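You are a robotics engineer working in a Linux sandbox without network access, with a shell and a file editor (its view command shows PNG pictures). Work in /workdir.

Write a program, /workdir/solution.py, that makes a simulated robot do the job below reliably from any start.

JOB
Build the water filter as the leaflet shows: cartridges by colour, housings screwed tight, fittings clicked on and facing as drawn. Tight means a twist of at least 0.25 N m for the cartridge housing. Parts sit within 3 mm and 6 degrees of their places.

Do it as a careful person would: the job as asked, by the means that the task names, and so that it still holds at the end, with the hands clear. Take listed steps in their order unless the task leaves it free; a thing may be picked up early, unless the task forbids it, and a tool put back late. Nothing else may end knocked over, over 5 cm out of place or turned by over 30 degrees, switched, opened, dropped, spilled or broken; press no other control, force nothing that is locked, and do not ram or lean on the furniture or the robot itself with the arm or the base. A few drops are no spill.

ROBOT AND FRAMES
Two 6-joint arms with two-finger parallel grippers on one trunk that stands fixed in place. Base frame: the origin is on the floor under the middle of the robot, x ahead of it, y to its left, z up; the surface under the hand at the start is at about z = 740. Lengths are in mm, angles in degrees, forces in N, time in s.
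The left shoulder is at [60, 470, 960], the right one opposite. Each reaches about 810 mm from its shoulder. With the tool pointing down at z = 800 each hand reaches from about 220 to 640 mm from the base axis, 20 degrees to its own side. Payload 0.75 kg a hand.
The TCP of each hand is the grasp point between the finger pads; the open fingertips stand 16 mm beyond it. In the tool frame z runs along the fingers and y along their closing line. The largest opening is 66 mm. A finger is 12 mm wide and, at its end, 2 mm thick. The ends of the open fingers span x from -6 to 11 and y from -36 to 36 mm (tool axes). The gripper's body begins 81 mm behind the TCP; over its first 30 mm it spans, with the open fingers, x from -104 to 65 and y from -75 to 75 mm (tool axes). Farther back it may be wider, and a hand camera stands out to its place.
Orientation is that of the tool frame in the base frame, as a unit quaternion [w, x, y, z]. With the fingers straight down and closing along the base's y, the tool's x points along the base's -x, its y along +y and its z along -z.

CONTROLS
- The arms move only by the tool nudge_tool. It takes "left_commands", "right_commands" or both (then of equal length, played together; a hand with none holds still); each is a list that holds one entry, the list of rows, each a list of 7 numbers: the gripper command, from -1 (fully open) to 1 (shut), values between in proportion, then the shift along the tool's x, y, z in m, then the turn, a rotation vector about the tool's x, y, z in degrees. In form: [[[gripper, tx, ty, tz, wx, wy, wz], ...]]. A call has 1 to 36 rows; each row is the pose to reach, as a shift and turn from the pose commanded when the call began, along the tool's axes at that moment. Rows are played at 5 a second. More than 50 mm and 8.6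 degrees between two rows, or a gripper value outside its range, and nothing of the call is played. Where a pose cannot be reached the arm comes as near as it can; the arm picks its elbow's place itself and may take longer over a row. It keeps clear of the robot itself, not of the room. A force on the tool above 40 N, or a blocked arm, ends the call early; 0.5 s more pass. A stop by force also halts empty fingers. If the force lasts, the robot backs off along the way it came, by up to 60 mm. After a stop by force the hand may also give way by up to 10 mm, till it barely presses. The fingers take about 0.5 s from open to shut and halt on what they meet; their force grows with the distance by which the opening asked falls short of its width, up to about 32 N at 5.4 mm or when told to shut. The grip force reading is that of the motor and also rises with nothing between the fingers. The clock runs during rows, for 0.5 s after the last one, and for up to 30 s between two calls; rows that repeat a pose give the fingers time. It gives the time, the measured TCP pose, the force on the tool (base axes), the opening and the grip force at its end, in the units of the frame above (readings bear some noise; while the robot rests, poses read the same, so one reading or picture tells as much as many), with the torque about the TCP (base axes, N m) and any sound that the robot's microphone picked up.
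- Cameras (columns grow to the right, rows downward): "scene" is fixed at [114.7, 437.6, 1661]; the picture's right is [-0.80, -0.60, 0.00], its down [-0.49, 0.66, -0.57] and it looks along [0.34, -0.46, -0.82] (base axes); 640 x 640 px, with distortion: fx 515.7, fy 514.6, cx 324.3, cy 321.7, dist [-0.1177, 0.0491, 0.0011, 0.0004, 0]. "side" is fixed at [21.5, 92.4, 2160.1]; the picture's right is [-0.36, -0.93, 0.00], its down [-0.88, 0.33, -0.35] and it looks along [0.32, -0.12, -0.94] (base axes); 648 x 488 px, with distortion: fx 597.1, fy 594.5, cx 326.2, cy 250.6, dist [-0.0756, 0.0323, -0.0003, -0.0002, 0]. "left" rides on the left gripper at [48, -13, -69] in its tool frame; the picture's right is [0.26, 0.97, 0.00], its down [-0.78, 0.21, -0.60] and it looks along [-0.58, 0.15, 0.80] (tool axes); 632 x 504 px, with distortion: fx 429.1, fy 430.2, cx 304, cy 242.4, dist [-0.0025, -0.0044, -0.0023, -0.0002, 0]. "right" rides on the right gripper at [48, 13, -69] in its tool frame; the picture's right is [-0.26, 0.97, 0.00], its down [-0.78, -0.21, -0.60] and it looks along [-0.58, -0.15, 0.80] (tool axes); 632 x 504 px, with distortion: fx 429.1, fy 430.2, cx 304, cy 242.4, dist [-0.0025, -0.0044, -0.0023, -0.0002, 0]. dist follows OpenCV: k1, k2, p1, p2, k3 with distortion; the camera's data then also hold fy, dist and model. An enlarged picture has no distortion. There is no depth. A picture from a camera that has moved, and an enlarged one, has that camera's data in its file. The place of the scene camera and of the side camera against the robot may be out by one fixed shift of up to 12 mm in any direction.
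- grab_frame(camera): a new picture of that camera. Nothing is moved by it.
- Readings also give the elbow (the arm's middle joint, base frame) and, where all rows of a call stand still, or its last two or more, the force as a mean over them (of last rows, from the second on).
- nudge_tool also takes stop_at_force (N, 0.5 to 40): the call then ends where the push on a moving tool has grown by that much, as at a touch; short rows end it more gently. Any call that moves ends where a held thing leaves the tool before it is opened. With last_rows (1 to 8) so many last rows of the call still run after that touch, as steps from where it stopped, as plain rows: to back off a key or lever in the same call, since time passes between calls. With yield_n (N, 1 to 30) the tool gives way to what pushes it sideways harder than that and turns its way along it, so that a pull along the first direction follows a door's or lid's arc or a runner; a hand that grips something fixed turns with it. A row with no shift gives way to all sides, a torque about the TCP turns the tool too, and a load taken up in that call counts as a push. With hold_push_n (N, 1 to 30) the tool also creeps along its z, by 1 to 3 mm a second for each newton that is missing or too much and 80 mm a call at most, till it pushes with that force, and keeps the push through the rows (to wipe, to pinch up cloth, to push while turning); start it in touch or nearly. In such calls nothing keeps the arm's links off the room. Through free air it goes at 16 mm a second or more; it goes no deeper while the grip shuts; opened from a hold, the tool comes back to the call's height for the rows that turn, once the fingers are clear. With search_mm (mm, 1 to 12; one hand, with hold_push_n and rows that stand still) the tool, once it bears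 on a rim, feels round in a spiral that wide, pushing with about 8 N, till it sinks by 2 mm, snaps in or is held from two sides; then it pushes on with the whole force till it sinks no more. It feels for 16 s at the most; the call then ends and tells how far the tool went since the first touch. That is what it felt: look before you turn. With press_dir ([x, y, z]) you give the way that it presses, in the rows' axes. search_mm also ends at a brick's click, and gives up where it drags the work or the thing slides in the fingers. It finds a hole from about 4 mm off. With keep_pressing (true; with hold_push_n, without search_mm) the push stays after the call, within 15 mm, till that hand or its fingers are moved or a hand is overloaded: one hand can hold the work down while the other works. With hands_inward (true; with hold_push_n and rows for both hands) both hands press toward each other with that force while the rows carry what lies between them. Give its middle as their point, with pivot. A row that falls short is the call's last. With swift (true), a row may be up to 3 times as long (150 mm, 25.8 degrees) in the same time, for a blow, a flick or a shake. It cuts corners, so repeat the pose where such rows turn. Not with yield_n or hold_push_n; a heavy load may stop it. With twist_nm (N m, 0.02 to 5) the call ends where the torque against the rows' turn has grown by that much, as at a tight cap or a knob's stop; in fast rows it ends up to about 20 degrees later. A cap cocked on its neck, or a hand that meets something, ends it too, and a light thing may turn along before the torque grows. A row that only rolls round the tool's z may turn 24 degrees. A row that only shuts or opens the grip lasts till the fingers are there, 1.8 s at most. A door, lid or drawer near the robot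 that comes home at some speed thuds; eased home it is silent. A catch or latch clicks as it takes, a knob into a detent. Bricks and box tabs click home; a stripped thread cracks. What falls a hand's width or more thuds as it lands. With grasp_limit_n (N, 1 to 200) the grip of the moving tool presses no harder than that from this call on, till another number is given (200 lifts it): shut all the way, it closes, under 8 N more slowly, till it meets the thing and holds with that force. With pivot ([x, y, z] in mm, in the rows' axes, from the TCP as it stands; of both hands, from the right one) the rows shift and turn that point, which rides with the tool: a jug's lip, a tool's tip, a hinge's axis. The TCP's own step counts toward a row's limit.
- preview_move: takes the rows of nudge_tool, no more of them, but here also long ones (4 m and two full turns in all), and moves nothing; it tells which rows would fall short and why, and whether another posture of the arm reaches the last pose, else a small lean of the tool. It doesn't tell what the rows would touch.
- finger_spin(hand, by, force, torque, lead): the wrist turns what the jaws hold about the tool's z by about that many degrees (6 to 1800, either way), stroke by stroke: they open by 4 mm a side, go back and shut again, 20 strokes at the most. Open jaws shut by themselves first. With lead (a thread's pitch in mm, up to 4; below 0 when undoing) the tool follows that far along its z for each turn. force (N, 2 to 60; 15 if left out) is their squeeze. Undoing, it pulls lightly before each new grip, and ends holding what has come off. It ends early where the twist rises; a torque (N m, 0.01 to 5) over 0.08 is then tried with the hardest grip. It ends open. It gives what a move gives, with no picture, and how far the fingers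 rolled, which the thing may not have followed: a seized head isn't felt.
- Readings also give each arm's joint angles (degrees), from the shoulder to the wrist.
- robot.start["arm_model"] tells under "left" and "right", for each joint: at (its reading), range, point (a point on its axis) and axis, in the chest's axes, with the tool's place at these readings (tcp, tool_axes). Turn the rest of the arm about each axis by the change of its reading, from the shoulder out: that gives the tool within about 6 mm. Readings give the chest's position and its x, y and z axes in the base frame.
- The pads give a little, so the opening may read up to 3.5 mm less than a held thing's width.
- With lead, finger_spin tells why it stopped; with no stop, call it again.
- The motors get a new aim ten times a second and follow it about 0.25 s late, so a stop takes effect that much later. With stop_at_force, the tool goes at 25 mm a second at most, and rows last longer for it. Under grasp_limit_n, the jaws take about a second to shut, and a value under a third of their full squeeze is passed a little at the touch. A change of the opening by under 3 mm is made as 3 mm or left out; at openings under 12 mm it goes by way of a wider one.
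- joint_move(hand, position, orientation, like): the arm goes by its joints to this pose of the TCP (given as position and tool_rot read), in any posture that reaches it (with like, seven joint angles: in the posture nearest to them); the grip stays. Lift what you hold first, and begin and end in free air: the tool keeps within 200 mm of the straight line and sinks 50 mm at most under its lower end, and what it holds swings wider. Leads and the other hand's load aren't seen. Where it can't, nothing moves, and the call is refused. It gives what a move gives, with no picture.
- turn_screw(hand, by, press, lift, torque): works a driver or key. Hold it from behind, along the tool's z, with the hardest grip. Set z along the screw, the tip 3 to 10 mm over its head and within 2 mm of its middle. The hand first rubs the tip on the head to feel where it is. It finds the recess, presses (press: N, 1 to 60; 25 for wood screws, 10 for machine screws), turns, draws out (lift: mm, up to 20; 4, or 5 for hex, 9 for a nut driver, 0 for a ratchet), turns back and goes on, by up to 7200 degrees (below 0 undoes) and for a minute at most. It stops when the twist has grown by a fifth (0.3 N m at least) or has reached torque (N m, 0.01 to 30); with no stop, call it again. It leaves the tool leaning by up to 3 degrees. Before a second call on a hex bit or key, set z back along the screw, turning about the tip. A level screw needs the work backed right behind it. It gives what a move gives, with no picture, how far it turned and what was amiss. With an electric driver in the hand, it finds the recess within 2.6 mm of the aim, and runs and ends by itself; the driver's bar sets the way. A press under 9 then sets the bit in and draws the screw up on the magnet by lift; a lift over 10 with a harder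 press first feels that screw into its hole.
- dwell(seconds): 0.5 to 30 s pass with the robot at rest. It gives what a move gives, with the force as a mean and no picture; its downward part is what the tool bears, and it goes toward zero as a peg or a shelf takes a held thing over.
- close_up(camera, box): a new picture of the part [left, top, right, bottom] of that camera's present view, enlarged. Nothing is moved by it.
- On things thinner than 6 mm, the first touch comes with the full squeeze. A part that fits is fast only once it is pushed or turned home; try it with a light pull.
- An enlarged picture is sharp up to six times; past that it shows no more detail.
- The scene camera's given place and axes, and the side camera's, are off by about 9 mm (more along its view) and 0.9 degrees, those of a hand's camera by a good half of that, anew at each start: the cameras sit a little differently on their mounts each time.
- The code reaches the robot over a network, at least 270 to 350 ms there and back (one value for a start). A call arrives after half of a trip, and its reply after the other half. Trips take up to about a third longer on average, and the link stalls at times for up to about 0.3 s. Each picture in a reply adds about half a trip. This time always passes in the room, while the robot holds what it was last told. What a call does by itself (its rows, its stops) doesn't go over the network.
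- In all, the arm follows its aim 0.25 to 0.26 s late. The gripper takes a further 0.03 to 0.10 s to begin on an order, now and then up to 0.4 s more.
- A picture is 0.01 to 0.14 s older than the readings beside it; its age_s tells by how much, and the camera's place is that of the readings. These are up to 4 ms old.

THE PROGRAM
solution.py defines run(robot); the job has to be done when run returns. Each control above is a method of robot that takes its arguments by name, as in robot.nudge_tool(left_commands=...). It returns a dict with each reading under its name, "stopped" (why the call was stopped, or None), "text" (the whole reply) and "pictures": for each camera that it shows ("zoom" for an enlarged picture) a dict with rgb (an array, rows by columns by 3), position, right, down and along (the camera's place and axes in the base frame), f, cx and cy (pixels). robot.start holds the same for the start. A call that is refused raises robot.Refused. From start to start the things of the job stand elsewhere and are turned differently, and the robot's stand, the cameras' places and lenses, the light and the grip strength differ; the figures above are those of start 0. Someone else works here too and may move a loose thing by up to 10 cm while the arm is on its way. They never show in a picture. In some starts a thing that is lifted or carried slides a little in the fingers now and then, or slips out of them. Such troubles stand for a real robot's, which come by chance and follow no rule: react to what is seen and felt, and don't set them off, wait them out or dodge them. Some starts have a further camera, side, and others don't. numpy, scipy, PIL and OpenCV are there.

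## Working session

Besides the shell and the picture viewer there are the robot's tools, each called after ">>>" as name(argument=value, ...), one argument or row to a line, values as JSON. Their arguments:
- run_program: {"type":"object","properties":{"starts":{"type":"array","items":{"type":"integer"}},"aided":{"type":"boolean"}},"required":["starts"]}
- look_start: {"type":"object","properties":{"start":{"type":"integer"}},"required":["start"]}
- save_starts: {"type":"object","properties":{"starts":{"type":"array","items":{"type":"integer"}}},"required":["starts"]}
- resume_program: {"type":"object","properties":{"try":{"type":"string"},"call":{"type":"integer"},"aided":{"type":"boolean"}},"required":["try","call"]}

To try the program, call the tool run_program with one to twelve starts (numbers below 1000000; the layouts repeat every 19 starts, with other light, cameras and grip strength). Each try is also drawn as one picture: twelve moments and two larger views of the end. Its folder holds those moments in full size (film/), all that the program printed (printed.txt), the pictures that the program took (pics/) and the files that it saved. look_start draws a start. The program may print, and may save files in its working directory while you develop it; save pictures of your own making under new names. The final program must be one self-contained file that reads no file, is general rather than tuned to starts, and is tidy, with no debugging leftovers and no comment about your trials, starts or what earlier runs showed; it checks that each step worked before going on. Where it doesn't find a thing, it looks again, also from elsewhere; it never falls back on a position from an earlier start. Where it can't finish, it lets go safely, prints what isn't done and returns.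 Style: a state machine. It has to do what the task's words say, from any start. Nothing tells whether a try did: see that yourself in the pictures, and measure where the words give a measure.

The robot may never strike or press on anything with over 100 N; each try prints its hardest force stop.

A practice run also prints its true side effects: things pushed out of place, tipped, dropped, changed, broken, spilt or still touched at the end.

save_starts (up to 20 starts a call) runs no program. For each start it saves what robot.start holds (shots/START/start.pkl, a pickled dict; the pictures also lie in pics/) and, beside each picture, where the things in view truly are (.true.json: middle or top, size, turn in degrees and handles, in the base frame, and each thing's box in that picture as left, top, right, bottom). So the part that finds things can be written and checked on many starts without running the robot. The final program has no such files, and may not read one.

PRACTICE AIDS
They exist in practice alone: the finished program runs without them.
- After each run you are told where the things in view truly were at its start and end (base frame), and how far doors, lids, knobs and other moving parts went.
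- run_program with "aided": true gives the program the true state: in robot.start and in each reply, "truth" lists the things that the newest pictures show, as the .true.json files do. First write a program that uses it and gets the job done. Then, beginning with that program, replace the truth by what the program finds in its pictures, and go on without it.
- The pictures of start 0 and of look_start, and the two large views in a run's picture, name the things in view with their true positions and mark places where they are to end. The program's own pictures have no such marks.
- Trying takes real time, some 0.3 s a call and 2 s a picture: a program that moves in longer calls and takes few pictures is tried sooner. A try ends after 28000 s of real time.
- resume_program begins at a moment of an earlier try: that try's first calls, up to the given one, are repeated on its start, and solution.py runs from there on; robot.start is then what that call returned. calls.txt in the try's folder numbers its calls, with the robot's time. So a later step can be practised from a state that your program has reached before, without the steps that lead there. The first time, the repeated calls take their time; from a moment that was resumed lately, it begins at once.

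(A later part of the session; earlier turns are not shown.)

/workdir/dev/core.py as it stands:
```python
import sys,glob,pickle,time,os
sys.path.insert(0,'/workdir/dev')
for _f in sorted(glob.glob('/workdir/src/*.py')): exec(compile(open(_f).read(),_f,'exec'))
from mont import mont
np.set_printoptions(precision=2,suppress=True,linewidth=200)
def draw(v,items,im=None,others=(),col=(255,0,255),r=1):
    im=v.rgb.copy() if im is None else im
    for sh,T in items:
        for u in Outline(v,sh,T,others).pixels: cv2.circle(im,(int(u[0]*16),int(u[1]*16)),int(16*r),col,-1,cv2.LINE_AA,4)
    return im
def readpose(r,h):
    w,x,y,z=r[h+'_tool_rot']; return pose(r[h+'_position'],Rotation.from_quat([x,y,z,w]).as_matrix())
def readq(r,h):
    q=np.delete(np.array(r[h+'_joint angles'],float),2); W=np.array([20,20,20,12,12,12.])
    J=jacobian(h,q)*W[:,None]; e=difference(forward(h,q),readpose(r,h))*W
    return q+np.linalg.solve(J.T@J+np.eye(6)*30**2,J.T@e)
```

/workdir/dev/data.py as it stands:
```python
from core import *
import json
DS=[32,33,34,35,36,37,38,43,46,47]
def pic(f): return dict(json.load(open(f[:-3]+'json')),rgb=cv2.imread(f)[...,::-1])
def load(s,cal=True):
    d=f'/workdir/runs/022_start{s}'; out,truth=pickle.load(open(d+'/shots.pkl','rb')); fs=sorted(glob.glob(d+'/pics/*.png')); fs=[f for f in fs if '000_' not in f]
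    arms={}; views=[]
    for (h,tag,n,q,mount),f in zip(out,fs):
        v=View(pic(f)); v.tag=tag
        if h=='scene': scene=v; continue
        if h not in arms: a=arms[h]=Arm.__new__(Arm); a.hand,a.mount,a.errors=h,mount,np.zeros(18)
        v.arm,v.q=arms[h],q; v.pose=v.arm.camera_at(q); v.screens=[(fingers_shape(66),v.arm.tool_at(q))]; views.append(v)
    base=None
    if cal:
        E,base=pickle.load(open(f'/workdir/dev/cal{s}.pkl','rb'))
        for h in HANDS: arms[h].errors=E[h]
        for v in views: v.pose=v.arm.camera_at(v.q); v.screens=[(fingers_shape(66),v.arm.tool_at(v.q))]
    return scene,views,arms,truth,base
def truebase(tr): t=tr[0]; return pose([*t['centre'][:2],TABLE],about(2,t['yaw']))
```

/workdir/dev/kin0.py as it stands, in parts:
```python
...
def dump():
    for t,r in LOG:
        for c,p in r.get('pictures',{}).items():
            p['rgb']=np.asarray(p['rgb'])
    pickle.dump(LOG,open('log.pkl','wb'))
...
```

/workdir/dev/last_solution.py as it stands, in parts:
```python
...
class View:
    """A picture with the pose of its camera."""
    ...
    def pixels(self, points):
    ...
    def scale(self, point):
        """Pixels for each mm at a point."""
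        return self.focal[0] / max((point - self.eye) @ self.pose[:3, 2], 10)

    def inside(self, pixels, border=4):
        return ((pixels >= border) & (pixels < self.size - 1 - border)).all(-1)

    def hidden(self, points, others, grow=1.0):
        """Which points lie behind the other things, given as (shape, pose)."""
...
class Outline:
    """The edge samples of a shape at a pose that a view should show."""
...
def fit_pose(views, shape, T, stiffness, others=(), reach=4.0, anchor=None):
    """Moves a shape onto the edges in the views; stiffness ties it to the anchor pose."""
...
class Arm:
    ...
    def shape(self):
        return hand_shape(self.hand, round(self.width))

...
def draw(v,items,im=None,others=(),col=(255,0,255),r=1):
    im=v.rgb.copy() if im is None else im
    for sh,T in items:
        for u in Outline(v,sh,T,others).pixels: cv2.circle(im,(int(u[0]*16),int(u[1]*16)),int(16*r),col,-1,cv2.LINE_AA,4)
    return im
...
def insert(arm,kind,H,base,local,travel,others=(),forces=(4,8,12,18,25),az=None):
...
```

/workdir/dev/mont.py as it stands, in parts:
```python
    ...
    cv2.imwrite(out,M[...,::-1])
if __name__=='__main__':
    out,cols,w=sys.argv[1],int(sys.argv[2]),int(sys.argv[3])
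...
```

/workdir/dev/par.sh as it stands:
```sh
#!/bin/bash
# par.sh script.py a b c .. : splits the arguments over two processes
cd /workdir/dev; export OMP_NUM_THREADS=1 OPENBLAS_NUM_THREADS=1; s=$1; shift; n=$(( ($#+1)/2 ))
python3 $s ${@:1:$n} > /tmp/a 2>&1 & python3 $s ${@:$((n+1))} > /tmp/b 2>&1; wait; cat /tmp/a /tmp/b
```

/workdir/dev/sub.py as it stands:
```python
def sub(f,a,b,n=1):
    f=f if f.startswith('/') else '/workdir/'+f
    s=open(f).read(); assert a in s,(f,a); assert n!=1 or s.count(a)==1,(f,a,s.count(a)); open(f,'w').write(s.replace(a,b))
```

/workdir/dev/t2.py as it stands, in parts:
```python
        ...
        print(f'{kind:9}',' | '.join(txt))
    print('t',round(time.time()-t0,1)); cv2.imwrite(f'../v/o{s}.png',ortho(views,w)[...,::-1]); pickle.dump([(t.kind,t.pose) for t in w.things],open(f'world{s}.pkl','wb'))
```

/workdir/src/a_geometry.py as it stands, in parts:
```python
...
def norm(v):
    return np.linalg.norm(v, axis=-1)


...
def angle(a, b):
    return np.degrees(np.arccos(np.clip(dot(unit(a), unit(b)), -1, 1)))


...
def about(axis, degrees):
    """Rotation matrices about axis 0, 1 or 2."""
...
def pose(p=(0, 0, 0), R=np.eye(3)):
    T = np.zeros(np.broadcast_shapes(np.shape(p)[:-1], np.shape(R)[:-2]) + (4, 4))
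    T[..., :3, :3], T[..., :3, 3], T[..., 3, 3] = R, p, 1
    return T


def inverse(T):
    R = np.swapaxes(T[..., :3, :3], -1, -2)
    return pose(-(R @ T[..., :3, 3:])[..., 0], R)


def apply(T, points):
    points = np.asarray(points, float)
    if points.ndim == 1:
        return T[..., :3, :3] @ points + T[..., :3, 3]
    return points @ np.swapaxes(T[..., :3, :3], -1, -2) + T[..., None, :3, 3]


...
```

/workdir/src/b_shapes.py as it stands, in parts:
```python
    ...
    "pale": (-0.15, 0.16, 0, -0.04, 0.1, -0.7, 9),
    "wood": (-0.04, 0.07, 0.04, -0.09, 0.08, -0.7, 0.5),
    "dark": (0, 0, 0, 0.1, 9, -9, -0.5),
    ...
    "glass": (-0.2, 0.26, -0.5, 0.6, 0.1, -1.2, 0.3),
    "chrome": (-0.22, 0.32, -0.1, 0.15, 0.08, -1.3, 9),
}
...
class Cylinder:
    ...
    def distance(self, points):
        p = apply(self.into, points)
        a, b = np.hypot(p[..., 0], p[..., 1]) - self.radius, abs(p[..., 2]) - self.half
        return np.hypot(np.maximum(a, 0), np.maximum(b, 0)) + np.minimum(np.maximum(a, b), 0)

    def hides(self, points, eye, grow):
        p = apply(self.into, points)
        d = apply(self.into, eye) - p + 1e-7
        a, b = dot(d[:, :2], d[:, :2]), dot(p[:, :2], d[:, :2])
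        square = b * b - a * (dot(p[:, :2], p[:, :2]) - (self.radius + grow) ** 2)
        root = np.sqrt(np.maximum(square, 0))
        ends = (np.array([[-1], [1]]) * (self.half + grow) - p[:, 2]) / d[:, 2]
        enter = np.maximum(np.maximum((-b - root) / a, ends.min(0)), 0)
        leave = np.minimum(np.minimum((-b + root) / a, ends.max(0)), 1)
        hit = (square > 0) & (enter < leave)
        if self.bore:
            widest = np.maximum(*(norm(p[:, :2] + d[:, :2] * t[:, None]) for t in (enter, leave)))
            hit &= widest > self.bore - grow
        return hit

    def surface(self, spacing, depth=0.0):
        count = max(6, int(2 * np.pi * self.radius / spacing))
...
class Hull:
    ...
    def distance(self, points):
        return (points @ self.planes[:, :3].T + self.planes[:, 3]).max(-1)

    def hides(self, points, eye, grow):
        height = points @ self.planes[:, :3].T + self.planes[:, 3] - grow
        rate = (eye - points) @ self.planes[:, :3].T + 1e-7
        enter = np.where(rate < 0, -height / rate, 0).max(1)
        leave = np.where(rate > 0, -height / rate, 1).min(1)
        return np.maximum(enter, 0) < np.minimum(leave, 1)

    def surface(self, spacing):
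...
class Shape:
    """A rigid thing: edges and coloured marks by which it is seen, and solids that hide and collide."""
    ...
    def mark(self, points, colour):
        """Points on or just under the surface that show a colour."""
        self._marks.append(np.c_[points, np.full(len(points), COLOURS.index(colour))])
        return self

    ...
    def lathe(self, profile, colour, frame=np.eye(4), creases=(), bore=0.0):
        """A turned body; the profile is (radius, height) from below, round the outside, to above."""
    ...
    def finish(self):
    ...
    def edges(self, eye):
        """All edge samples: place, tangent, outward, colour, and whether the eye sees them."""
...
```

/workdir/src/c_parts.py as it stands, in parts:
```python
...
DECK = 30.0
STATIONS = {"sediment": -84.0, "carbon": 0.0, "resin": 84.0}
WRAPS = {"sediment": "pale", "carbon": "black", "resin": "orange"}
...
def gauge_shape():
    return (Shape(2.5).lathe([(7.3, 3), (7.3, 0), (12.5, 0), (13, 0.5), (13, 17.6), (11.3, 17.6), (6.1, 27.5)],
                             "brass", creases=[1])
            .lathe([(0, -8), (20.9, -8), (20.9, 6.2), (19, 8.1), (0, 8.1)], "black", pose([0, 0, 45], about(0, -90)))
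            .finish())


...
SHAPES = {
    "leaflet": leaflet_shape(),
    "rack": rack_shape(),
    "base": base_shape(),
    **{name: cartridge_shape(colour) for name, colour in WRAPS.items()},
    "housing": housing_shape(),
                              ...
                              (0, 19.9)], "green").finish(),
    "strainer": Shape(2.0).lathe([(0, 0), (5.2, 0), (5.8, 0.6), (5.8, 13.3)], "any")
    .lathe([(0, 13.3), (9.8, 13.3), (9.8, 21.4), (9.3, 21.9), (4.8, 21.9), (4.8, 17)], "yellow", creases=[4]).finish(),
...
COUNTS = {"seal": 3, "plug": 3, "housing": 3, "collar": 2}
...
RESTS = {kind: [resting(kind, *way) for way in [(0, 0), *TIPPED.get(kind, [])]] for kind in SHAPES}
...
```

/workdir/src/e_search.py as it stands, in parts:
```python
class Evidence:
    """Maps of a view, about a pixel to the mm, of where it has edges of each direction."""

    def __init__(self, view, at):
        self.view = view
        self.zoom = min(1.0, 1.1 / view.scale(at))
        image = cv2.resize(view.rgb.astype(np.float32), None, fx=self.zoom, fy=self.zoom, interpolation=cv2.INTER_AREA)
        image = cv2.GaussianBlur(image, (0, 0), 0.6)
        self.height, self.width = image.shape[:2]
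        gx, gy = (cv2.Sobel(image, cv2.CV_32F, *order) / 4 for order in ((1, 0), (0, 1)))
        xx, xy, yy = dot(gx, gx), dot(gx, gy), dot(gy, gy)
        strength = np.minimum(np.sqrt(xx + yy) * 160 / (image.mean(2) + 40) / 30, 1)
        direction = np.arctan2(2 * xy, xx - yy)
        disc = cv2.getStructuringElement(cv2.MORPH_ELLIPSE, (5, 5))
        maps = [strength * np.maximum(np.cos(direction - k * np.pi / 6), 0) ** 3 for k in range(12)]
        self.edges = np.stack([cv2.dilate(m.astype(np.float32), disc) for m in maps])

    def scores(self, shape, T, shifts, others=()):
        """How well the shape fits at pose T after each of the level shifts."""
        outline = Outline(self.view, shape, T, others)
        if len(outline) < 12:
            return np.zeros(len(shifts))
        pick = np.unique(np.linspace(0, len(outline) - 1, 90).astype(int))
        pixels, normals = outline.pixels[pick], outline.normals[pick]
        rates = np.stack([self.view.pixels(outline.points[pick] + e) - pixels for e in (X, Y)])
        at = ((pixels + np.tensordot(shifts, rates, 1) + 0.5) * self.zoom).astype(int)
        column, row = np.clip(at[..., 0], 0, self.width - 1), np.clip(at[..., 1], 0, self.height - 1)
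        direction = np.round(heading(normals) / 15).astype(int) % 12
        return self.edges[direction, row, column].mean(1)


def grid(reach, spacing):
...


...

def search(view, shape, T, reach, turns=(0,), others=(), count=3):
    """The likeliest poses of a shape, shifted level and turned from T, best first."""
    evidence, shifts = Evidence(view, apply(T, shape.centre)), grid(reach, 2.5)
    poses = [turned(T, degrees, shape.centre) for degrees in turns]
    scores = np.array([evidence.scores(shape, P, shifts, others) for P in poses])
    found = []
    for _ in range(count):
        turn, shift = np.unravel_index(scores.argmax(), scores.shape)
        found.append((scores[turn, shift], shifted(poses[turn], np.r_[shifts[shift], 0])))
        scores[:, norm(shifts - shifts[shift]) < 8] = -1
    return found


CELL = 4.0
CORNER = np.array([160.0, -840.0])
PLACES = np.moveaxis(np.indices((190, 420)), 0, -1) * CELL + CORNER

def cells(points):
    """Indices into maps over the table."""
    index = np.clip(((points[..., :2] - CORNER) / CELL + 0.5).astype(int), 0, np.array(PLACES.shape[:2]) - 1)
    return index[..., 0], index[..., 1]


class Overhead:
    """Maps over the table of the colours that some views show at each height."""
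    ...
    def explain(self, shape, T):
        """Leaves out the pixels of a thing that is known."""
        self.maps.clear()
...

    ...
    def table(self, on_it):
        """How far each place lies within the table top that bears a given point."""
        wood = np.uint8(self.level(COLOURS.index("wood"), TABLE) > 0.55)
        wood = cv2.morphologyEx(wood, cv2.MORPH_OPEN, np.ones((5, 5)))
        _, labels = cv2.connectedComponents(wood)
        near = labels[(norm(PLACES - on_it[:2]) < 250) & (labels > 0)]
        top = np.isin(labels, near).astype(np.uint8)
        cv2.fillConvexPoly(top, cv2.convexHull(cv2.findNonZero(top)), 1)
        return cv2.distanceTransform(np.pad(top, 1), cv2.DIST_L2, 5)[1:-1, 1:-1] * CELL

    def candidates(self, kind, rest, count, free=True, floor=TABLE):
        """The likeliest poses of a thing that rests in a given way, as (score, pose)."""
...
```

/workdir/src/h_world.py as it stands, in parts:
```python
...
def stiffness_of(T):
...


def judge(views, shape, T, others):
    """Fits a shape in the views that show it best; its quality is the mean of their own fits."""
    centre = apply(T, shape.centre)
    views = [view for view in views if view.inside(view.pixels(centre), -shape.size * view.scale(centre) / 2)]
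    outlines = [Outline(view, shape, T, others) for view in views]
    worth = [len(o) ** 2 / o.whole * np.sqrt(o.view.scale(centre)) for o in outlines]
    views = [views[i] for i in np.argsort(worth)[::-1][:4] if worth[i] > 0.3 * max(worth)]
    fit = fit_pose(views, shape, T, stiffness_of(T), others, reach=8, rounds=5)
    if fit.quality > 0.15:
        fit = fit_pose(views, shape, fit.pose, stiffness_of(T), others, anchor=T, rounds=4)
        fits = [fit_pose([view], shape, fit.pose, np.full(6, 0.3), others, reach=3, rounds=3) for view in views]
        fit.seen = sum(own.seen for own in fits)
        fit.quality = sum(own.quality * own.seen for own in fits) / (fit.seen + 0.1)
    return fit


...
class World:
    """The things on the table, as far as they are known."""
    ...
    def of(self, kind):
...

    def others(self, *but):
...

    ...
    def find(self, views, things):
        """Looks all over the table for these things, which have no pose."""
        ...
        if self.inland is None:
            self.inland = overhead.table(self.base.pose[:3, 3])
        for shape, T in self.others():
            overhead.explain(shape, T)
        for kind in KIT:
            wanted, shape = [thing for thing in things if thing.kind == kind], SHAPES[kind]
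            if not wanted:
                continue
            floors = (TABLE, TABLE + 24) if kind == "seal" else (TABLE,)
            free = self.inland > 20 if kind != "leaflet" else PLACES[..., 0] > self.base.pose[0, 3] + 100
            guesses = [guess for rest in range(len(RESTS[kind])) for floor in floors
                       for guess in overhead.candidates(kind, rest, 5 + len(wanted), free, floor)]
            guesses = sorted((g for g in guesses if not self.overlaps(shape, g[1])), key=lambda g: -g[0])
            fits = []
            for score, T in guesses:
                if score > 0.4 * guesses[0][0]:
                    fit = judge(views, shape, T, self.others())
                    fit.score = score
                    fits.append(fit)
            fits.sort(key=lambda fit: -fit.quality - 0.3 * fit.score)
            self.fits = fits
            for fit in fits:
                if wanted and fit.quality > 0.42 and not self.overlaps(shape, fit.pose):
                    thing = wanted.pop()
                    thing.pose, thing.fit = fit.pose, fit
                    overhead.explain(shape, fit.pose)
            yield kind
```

View /workdir/v/m.png

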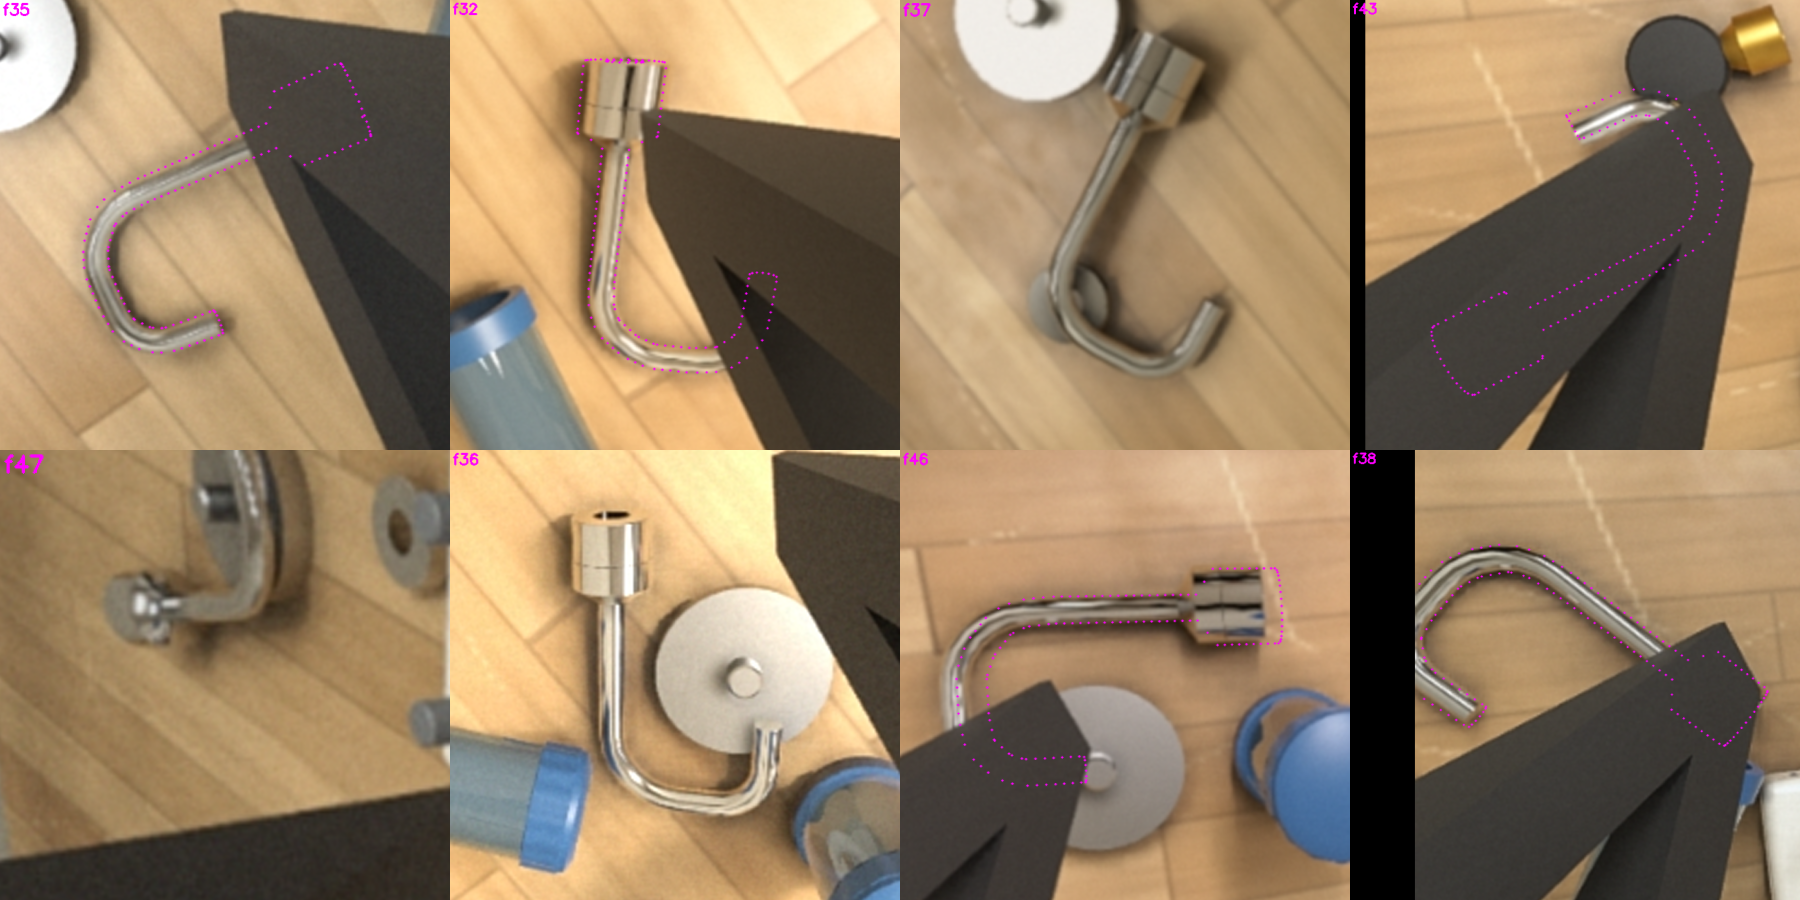

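View /workdir/v/w.png

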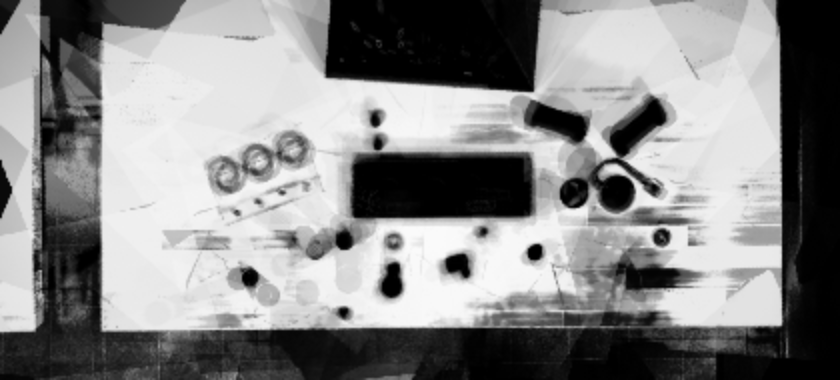

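```bash
cd /workdir/dev; cat >> data.py <<'E'
def crop(v,c,R,items=(),k=3,others=()):
    big=View(dict(rgb=cv2.resize(v.rgb,None,fx=k,fy=k,interpolation=cv2.INTER_CUBIC),f=v.focal[0]*k,fy=v.focal[1]*k,cx=(v.middle[0]+.5)*k-.5,cy=(v.middle[1]+.5)*k-.5,dist=v.lens,position=v.eye,right=v.pose[:3,0],down=v.pose[:3,1],along=v.pose[:3,2])); big.screens=v.screens
    im=draw(big,items,r=1.2,others=others); u=big.pixels(c).astype(int); r=int(R*big.scale(c)); return np.pad(im,((r,r),(r,r),(0,0)))[u[1]:u[1]+2*r,u[0]:u[0]+2*r]
def sheet(ims,cols,w,f='/workdir/v/m.png'):
    ims=[cv2.resize(i,(w,int(w*ims[0].shape[0]/ims[0].shape[1])),interpolation=cv2.INTER_AREA) for i in ims]; ims+=[ims[0]*0]*(-len(ims)%cols)
    cv2.imwrite(f,np.vstack([np.hstack(ims[i:i+cols]) for i in range(0,len(ims),cols)])[...,::-1])
def seeing(views,c): return sorted([v for v in views if v.inside(v.pixels(c),30) and not v.hidden(c[None],[])[0]],key=lambda v:-v.scale(c))
E
python3 - <<'E'
from data import *
scene,views,arms,truth,base=load(47); c=np.array([590,-420,TABLE+20.])
sheet([crop(v,c,110) for v in seeing(views,c)[:4]],4,380)
E
```

```text
(no output)
```

View /workdir/v/m.png

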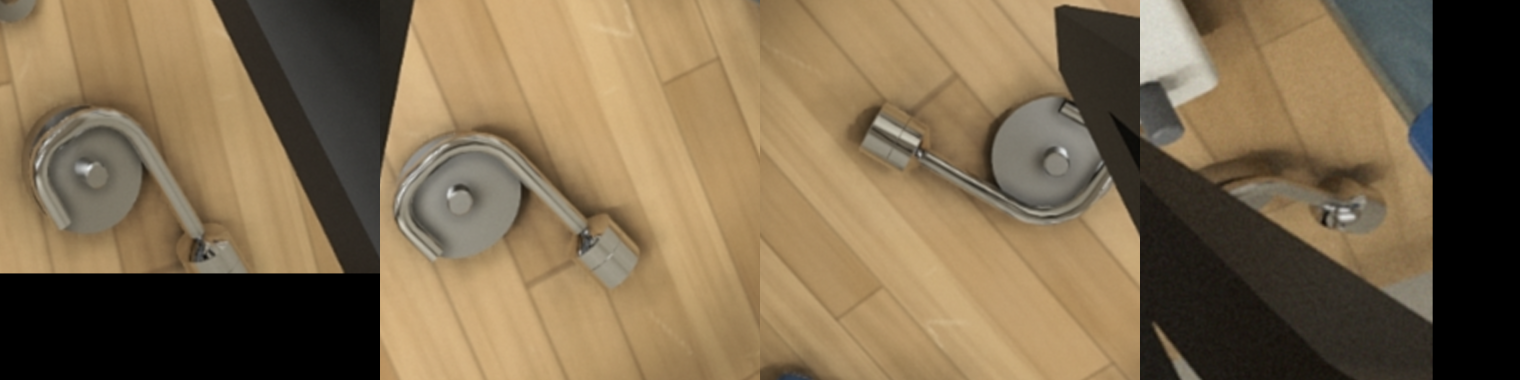

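```bash
cd /workdir; python3 - <<'E'
import sys; sys.path.insert(0,'dev')
from sub import sub
f='src/e_search.py'
sub(f,'''    """Maps of a view, about a pixel to the mm, of where it has edges of each direction."""

    def __init__(self, view, at):
        self.view = view
        self.zoom = min(1.0, 1.1 / view.scale(at))
''','''    """Maps of a shrunk view of where it has edges of each direction."""

    def __init__(self, view, zoom):
        self.view, self.zoom = view, zoom
''')
sub(f,"np.stack([cv2.dilate(m.astype(np.float32), disc) for m in maps])","np.stack([cv2.dilate(np.uint8(m * 255), disc) for m in maps])")
sub(f,"return self.edges[direction, row, column].mean(1)\n","""return self.edges[direction, row, column].mean(1) / 255 * np.sqrt(len(outline) / outline.whole)


evidence = lru_cache(24)(Evidence)
""")
sub(f,'''def search(view, shape, T, reach, turns=(0,), others=(), count=3):''','''def search(views, shape, T, reach, turns=(0,), others=(), count=3):''')
sub(f,'''    evidence, shifts = Evidence(view, apply(T, shape.centre)), grid(reach, 2.5)
''','''    scales = [view.scale(apply(T, shape.centre)) for view in views]
    maps = [evidence(view, 0.7 ** max(0, round(np.log(1.1 / scale) / np.log(0.7)))) for view, scale in zip(views, scales)]
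    shifts = grid(reach, 2.5)
''')
sub(f,"np.array([evidence.scores(shape, P, shifts, others) for P in poses])","np.array([sum(m.scores(shape, P, shifts, others) for m in maps) for P in poses])")
sub(f,"< 250) & (labels","< 420) & (labels")
sub('src/g_calibration.py',"search(view, ","search([view], ",0)
sub('src/b_shapes.py','"wood": (-0.04, 0.07, 0.04, -0.09, 0.08','"wood": (-0.07, 0.07, 0.04, -0.09, 0.09')
sub('src/b_shapes.py','"chrome": (-0.22, 0.32, -0.1, 0.15, 0.08','"chrome": (-0.22, 0.32, -0.09, 0.14, 0.08')
f='src/h_world.py'
sub(f,'''    fit = fit_pose(views, shape, T, stiffness_of(T), others, reach=8, rounds=5)
''','''    if views and turns:
        T = search(views, shape, T, 12, turns, others, 1)[0][1]
    fit = fit_pose(views, shape, T, stiffness_of(T), others, reach=6, rounds=5)
''')
sub(f,"def judge(views, shape, T, others):","def judge(views, shape, T, others, turns=()):")
sub(f,'''floors = (TABLE, TABLE + 24) if kind == "seal" else (TABLE,)''','''floors = [TABLE + height for height in {"seal": (0, 24), "faucet": (0, 7)}.get(kind, (0,))]''')
sub(f,"fit = judge(views, shape, T, self.others())","fit = judge(views, shape, T, self.others() if kind != 'faucet' else [], (-10, -5, 0, 5, 10) if kind == 'faucet' else ())")
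sub(f,'''overhead.explain(shape, fit.pose)
            yield''','''if kind != "stand":
                        overhead.explain(shape, fit.pose)
            yield''')
E
cat > dev/t3.py <<'E'
from data import *
for s in map(int,sys.argv[1:]):
    scene,views,arms,truth,base=load(s); W=pickle.load(open(f'world{s}.pkl','rb')); w=World(); t0=time.time()
    for t,(k,T) in zip(w.things,W): t.pose=T if k not in('faucet','stand','collar') else None
    for k in w.find(views,[t for t in w.things if t.pose is None]):
        if k=='faucet': print(s,k,' | '.join(f"{f.score:.2f}/{f.quality:.2f}/{f.seen:.1f}@{apply(f.pose,SHAPES[k].centre).round()}" for f in w.fits[:4]),round(time.time()-t0))
    T=w.of('faucet')[0].pose; print('   missing',[t.kind for t in w.things if t.pose is None])
    pickle.dump([(t.kind,t.pose) for t in w.things],open(f'world{s}.pkl','wb'))
    if T is not None: c=apply(T,SHAPES['faucet'].centre); v=max(seeing(views,c),key=lambda v:len(Outline(v,SHAPES['faucet'],T))*v.scale(c)**.3); cv2.imwrite(f'../v/f{s}.png',crop(v,c,95,[(SHAPES['faucet'],T)])[...,::-1])
E
rm v/f??.png; dev/par.sh t3.py 32 33 34 35 36 37 38 43 46 47; python3 dev/mont.py v/m.png 5 360 v/f??.png
```

```text
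32 faucet 0.70/0.65/3.7@[ 472. -421.  753.] | 0.71/0.53/3.8@[ 472. -421.  753.] | 0.58/0.47/3.9@[ 481. -459.  804.] | 0.60/0.45/3.9@[ 480. -458.  810.] 8
   missing ['seal', 'seal']
33 faucet 0.59/0.51/4.0@[ 510. -388.  754.] | 0.62/0.49/4.0@[ 510. -387.  753.] | 0.57/0.35/4.0@[ 536. -402.  752.] | 0.43/0.38/1.9@[889. 248. 810.] 8
   missing ['seal', 'seal', 'seal']
34 faucet 0.50/0.58/3.5@[ 337. -360.  751.] | 0.49/0.53/3.5@[ 337. -359.  754.] | 0.40/0.37/3.7@[ 350. -308.  752.] | 0.46/0.33/3.9@[ 367. -333.  805.] 9
   missing ['seal', 'seal']
35 faucet 0.69/0.70/4.0@[ 488. -548.  751.] | 0.67/0.50/4.0@[ 488. -549.  758.] | 0.52/0.40/4.0@[ 489. -539.  750.] | 0.44/0.39/3.6@[875. 322. 760.] 9
   missing ['seal', 'seal', 'seal']
36 faucet 0.64/0.63/3.6@[ 549. -411.  755.] | 0.69/0.57/3.8@[ 550. -411.  750.] | 0.66/0.48/3.9@[ 554. -444.  804.] | 0.65/0.42/3.9@[ 550. -445.  811.] 9
   missing ['seal', 'seal', 'seal']
37 faucet 0.44/0.73/2.0@[ 413. -447.  753.] | 0.43/0.71/2.0@[ 412. -446.  749.] | 0.47/0.42/2.6@[ 392. -396.  756.] | 0.46/0.36/3.2@[ 474. -391.  806.] 6
   missing ['seal', 'seal', 'seal', 'collar']
38 faucet 0.57/0.57/3.6@[ 361. -345.  751.] | 0.52/0.47/3.6@[ 355. -342.  755.] | 0.44/0.38/2.9@[880. 427. 760.] | 0.40/0.40/3.6@[ 322. -305.  752.] 9
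   missing ['seal', 'seal', 'seal']
43 faucet 0.48/0.64/3.9@[ 383. -369.  757.] | 0.50/0.61/3.8@[ 382. -368.  756.] | 0.42/0.46/3.7@[ 435. -354.  754.] | 0.41/0.34/3.9@[272.  42. 756.] 8
   missing ['seal', 'seal', 'seal']
46 faucet 0.48/0.59/3.5@[ 346. -303.  752.] | 0.47/0.58/3.5@[ 346. -303.  756.] | 0.43/0.35/3.5@[ 298. -258.  804.] | 0.45/0.31/2.7@[ 356. -283.  760.] 7
   missing ['seal', 'seal', 'seal', 'collar']
47 faucet 0.58/0.70/3.8@[ 553. -426.  756.] | 0.54/0.34/3.8@[ 561. -416.  760.] | 0.46/0.36/4.0@[ 548. -437.  759.] | 0.50/0.33/3.9@[ 516. -334.  758.] 8
   missing ['seal', 'seal', 'seal']
```

View /workdir/v/m.png

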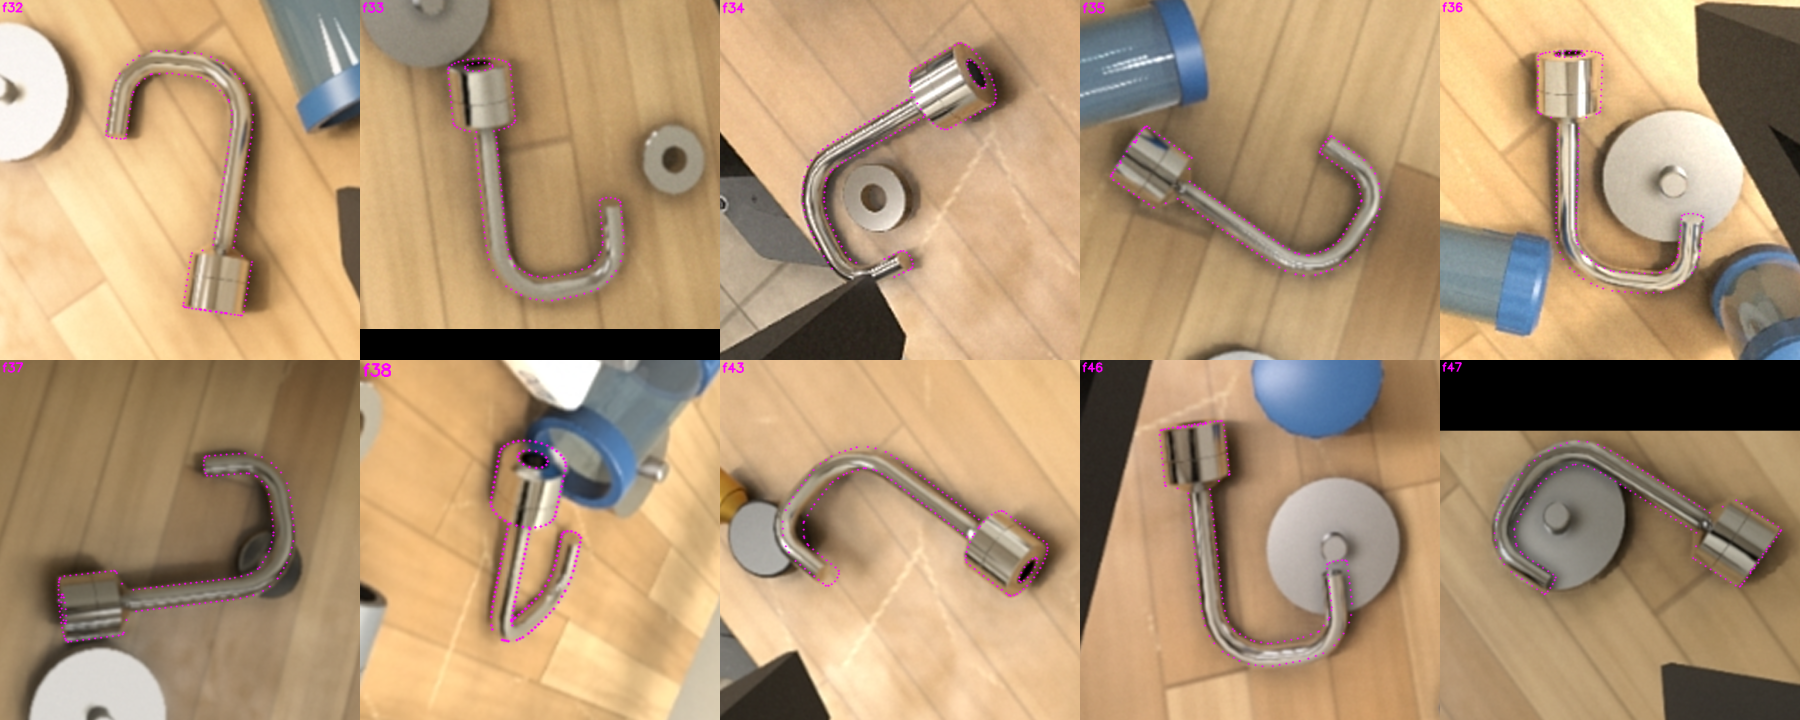

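```bash
cd /workdir
python3 - <<'E'
import sys; sys.path.insert(0,'dev')
from sub import sub
f='src/b_shapes.py'
sub(f,'''    def hides(self, points, eye, grow):
        p = apply(self.into, points)
        d =''','''    def crossing(self, points, eye, grow):
        """At which share of the way from each point to the eye the solid ends; 0 if it is not in the way."""
        p = apply(self.into, points)
        d =''')
sub(f,'''        return hit

''','''        return leave * hit

''')
sub(f,'''    def hides(self, points, eye, grow):
        height =''','''    def crossing(self, points, eye, grow):
        height =''')
sub(f,'''        return np.maximum(enter, 0) < np.minimum(leave, 1)
''','''        return leave * (np.maximum(enter, 0) < np.minimum(leave, 1))
''')
sub(f,'''    def hides(self, points, eye, grow):
        return np.any([solid.hides(points, eye, grow) for solid in self.solids], 0)
''','''    def crossing(self, points, eye, grow):
        return np.max([solid.crossing(points, eye, grow) for solid in self.solids], 0)

    def hides(self, points, eye, grow):
        return self.crossing(points, eye, grow) > 0
''')
f='src/e_search.py'
sub(f,'''def cells(points):
    """Indices into maps over the table."""
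    index = np.clip(((points[..., :2] - CORNER) / CELL + 0.5).astype(int), 0, np.array(PLACES.shape[:2]) - 1)
    return index[..., 0], index[..., 1]
''','''def cells(points, split=1):
    """Indices into maps over the table, whose cells may be split."""
    return tuple(np.clip(((points[..., i] - CORNER[i]) * (split / CELL) + 0.5).astype(int), 0, PLACES.shape[i] * split - 1)
                 for i in (0, 1))
''')
f='src/c_parts.py'
sub(f,'''    return (Shape(2.5).lathe([(7.3, 3), (7.3, 0), (12.5, 0), (13, 0.5), (13, 17.6), (11.3, 17.6), (6.1, 27.5)],
                             "brass", creases=[1])
            .lathe([(0, -8), (20.9, -8), (20.9, 6.2), (19, 8.1), (0, 8.1)], "black", pose([0, 0, 45], about(0, -90)))
            .finish())
''','''    dial = pose([0, 0, 45], about(0, -90))
    return (Shape(2.5).lathe([(7.3, 3), (7.3, 0), (12.5, 0), (13, 0.5), (13, 17.6), (11.3, 17.6), (6.1, 27.5)],
                             "brass", creases=[1])
            .lathe([(0, -8), (20.9, -8), (20.9, 6.2), (19, 8.1), (0, 8.1)], "black", dial)
            .lathe([(0, -8.1), (18, -8.1), (19, -8.1)], "white", dial, [1])
            .mark(apply(dial, about(2, np.arange(0, 360, 10))[..., 0] * 14 - Z * 8), "white").finish())
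''')
E
cat > src/h_world.py <<'E'


# ---------------------------------------------------------------- what is where

KIT = ["base", "leaflet", "rack", "seal", "housing", "plug", "cap", "gauge", "strainer", "resin", "carbon",
       "sediment", "elbow", "faucet", "stand", "collar"]
FIXTURES = {"base", "leaflet", "rack", "stand"}
FLOORS = {"seal": (0, 24), "faucet": (0, 7)}
STANDING = np.array([0.01, 0.01, 0.5, 2, 2, 0.01])
LYING = np.array([0.01, 0.01, 0.1, 0.03, 0.03, 0.01])


def judge(views, kind, T, others, reach=0.0, turns=(0,)):
    """Fits a resting thing in the views that show it best; its quality is the mean of their own fits."""
    shape = SHAPES[kind]
    stiffness = STANDING if abs(T[2, 2]) > 0.99 else LYING
    centre = apply(T, shape.centre)
    views = [view for view in views if view.inside(view.pixels(centre), -shape.size * view.scale(centre) / 2)]
    outlines = [Outline(view, shape, T, others) for view in views]
    worth = [len(o) ** 2 / o.whole * np.sqrt(o.view.scale(centre)) for o in outlines]
    views = [views[i] for i in np.argsort(worth)[::-1][:4] if worth[i] > 0.3 * max(worth)]
    if views and reach:
        T = search(views, shape, T, reach, turns, others, 1)[0][1]
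    fit = fit_pose(views, shape, T, stiffness, others, reach=6, rounds=5)
    if fit.quality > 0.15:
        fit = fit_pose(views, shape, fit.pose, stiffness, others, anchor=T, rounds=4)
        fits = [fit_pose([view], shape, fit.pose, np.full(6, 0.3), others, reach=3, rounds=3) for view in views]
        fit.seen = sum(own.seen for own in fits)
        fit.quality = sum(own.quality * own.seen for own in fits) / (fit.seen + 0.1)
    return fit


class Thing:
    """A thing of the kit; it has no pose while it is lost or held, and a seat once it is mounted."""

    def __init__(self, kind):
        self.kind, self.shape = kind, SHAPES[kind]
        self.pose = self.seat = None

    @property
    def centre(self):
        return apply(self.pose, self.shape.centre)


class World:
    """The things on the table, as far as they are known."""

    def __init__(self):
        self.things = [Thing(kind) for kind in KIT for _ in range(COUNTS.get(kind, 1))]
        self.base = self.things[0]
        self.inland = None

    def of(self, kind):
        return [thing for thing in self.things if thing.kind == kind]

    def known(self, *but):
        return [thing for thing in self.things if thing.pose is not None and thing not in but]

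    def others(self, *but):
        return [(thing.shape, thing.pose) for thing in self.known(*but)]

    def move_base(self, T):
        change = T @ inverse(self.base.pose)
        for thing in self.known():
            if thing.seat or thing is self.base:
                thing.pose = change @ thing.pose

    def overlaps(self, shape, T):
        points = apply(T, shape.marks[::3, :3])
        return any((other.distance(apply(inverse(P), points)) < -1).mean() > 0.12 for other, P in self.others()
                   if norm(apply(P, other.centre) - apply(T, shape.centre)) < other.size + shape.size)

    def find(self, views, things, anywhere=False):
        """Looks over the table for things that have no pose; with anywhere, also on the base and the rack."""
        overhead = Overhead(views)
        if self.inland is None:
            self.inland = overhead.table(self.base.pose[:3, 3])
        explained = set(self.of("rack") + self.of("faucet") + [self.base] * anywhere)
        for kind in KIT:
            wanted = [thing for thing in things if thing.kind == kind]
            if wanted:
                for thing in set(self.known()) - explained:
                    overhead.explain(thing.shape, thing.pose)
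                    explained.add(thing)
                for fit in self.sightings(overhead, kind, len(wanted), anywhere):
                    if wanted and fit.quality > 0.48 and not self.overlaps(SHAPES[kind], fit.pose):
                        wanted.pop().pose = fit.pose

    def sightings(self, overhead, kind, count, anywhere):
        """Fits of a kind of thing at its likeliest places, best first."""
        free = PLACES[..., 0] > self.base.pose[0, 3] + 100 if kind == "leaflet" else self.inland > 20
        floors = [(TABLE + height, free) for height in FLOORS.get(kind, (0,))]
        for host, height in ((self.base, DECK), (self.of("rack")[0], 16)):
            if anywhere and kind not in FIXTURES and host.pose is not None:
                level = np.dstack([PLACES, np.full(free.shape, TABLE + 8)])
                floors.append((TABLE + height, host.shape.distance(apply(inverse(host.pose), level)) < 0))
        guesses = [guess for rest in range(len(RESTS[kind])) for floor, where in floors
                   for guess in overhead.candidates(kind, rest, 5 + count, where, floor)]
        guesses = [(score, T) for score, T in guesses if score > 0.15 and not self.overlaps(SHAPES[kind], T)]
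        guesses.sort(key=lambda guess: -guess[0])
        reach, turns = (12, range(-10, 11, 5)) if kind == "faucet" else (0, ())
        fits = [(score, judge(overhead.views, kind, T, self.others(), reach, turns))
                for score, T in guesses[:24] if score > 0.4 * guesses[0][0]]
        return [fit for score, fit in sorted(fits, key=lambda pair: -pair[1].quality - 0.3 * pair[0])]


class Terrain:
    """Height maps of the things, widened by three margins; beside the table there may be walls."""

    def __init__(self, world, *but):
        height = np.zeros(np.multiply(PLACES.shape[:2], 2), np.float32)
        for shape, T in world.others(*but):
            points = apply(T, shape.cloud)
            rows, columns = cells(np.array([points.min(0) - 2, points.max(0) + 4]), 2)
            patch = height[slice(*rows), slice(*columns)]
            if patch.size:
                places = (np.moveaxis(np.indices(patch.shape), 0, -1) + [rows[0], columns[0]]) * CELL / 2 + CORNER
                places = np.c_[places.reshape(-1, 2), np.full(patch.size, TABLE)]
                into = inverse(T)
                top = shape.crossing(apply(into, places), apply(into, places.mean(0) + Z * 1e5), 0) * 1e5
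                np.maximum(patch, top.reshape(patch.shape), out=patch, casting="unsafe")
        beside = cv2.dilate(np.uint8(world.inland[60:120].any(0))[None], np.ones((1, 13)))[0] == 0
        height[:, np.repeat(beside, 2)] = 900
        self.maps = []
        for cells_wide, lift in ((3, 0), (9, 5), (21, 14)):
            widened = cv2.dilate(height, cv2.getStructuringElement(cv2.MORPH_ELLIPSE, (cells_wide, cells_wide)))
            self.maps.append(TABLE + widened + lift * (widened > 0))
        self.maps = np.array(self.maps)

    def gap(self, points, margin):
        """How far points are above the map of a margin."""
        return points[..., 2] - self.maps[(margin, *cells(points, 2))]
E
cat > dev/t2.py <<'E'
from data import *
NAME={'seal':'housing seal','plug':'plug','strainer':'strainer','collar':'collar','housing':'cartridge housing','sediment':'sediment','carbon':'carbon','resin':'resin'}
def world(s):
    w=World(); W,w.inland=pickle.load(open(f'/workdir/dev/world{s}.pkl','rb'))
    for t,(k,T) in zip(w.things,W): t.pose=T
    return w
if __name__=='__main__':
  for s in map(int,sys.argv[1:]):
    scene,views,arms,truth,base=load(s); t0=time.time(); w=World(); w.base.pose=base; M=base@inverse(truebase(truth))
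    w.find(views,w.things[1:]); txt=[]
    for t in w.things[1:]:
        if t.pose is None: txt.append(t.kind.upper()+' MISSING'); continue
        tp=[apply(M,u['centre']) for u in truth if t.kind in NAME and NAME[t.kind] in u['name']]; f=judge(views,t.kind,t.pose,w.others(t))
        txt.append(f"{t.kind[:4]} {f.quality*100:.0f}"+(f"e{min(norm((t.centre-p)[:2]) for p in tp):.0f}" if tp else '')+('' if t.pose[2,2]>.99 else f'/{angle(t.pose[:3,2],Z):.0f}')+(' FACEUP' if t.kind=='gauge' and t.pose[2,1]<0 else ''))
    print(s,round(time.time()-t0),', '.join(txt)); pickle.dump(([(t.kind,t.pose) for t in w.things],w.inland),open(f'world{s}.pkl','wb'))
    t0=time.time(); ter=Terrain(w); cv2.imwrite(f'../v/o{s}.png',np.uint8(np.clip((ter.maps[0]-TABLE)*2+cv2.resize(np.uint8(w.inland>0),None,fx=2,fy=2)*40,0,255))[::-1,::-1])
  print('terrain',time.time()-t0)
E
dev/par.sh t2.py 32 33 34 35 36 37 38 43 46 47; python3 dev/mont.py v/m.png 3 560 v/o3[2-8].png v/o4[37].png
```

```text
32 28 leaf 93, rack 95, seal 94e3, seal 97e4, seal 97e3, hous 75e4/90, hous 78e3/90, hous 81e3, plug 91e2, plug 88e2, plug 96e3, cap 88, gaug 84/96, stra 90e1, resi 77e2, carb 71e2, sedi 76e2, elbo 86/91, fauc 63/96, stan 77, coll 71e3, coll 80e3
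33 28 leaf 94, rack 96, seal 92e1, seal 92e1, seal 93e1, hous 71e1/91, hous 76e1, hous 80e2/90, plug 86e1, plug 90e2, plug 92e1, cap 80, gaug 78/97, stra 66e0, resi 72e1, carb 75e1, sedi 74e0, elbo 86/91, fauc 60/97, stan 88, coll 71e0, coll 83e2
34 30 leaf 81, rack 97, seal 90e4, seal 97e2, seal 96e2, hous 86e2, hous 84e2/90, hous 81e1, plug 88e3, plug 91e3, plug 93e3, cap 94, gaug 78/97, stra 91e1, resi 75e3, carb 80e2, sedi 73e3, elbo 80/89, fauc 60/96, stan 87, coll 83e2, coll 78e1
35 32 leaf 93, rack 97, seal 93e0, seal 93e1, seal 96e0, hous 79e1/91, hous 81e0, hous 79e0/90, plug 85e0, plug 88e1, plug 93e1, cap 82, gaug 90/96, stra 82e1, resi 75e0, carb 80e0, sedi 78e1, elbo 87/89, fauc 71/96, stan 82, coll 75e1, coll 80e1
36 29 leaf 86, rack 94, seal 96e1, seal 97e1, seal 96e1, hous 75e1, hous 79e1/90, hous 83e0/90, plug 78e0, plug 84e1, plug 81e1, cap 79, gaug 73/97, stra 89e0, resi 69e1, carb 77e1, sedi 77e0, elbo 81/88, fauc 62/93, stan 87, coll 78e1, coll 87e0
terrain 0.04392814636230469
37 28 leaf 71, rack 81, seal 76e1, seal 63e3, seal 93e2, hous 81e0/90, hous 75e1, hous 80e0/90, plug 64e1, plug 73e1, plug 72e2, cap 42/89, gaug 80/96, stra 63e5/67, resi 55e10, carb 72e1, sedi 71e1, elbo 67/88, fauc 73/92, stan 81, coll 84e0, coll 80e1
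38 30 leaf 95, rack 97, seal 94e3, seal 95e4, seal 97e4, hous 80e2, hous 84e2/91, hous 80e3/90, plug 87e4, plug 94e1, plug 96e1, cap 88, gaug 79/96, stra 64e4/72, resi 72e3, carb 76e1, sedi 78e1, elbo 77/89, fauc 56/94, stan 85, coll 76e3, coll 78e0
43 29 leaf 95, rack 97, seal 96e3, seal 96e3, seal 92e3, hous 79e2/90, hous 84e2, hous 83e2, plug 90e4, plug 82e4, plug 89e1, cap 89, gaug 87/97, stra 91e2, resi 72e4, carb 80e2, sedi 73e4, elbo 89, fauc 63/97, stan 78, coll 76e1, coll 82e3
46 30 leaf 90, rack 95, seal 92e0, seal 93e0, seal 96e0, hous 78e1/91, hous 81e0, hous 82e1/89, plug 86e1, plug 87e0, plug 92e0, cap 78, gaug 73/97, stra 80e0, resi 67e1, carb 69e0, sedi 66e0, elbo 87/89, fauc 61/96, stan 82, coll 71e0, coll 84e1
47 30 leaf 87, rack 94, seal 91e3, seal 94e3, seal 95e2, hous 76e2, hous 83e3/91, hous 84e1, plug 87e2, plug 88e1, plug 87e2, cap 92, gaug 88/96, stra 75e3, resi 77e2, carb 72e2, sedi 76e3, elbo 87/90, fauc 72/91, stan 66, coll 82e2, coll 85e1
terrain 0.04635477066040039
```

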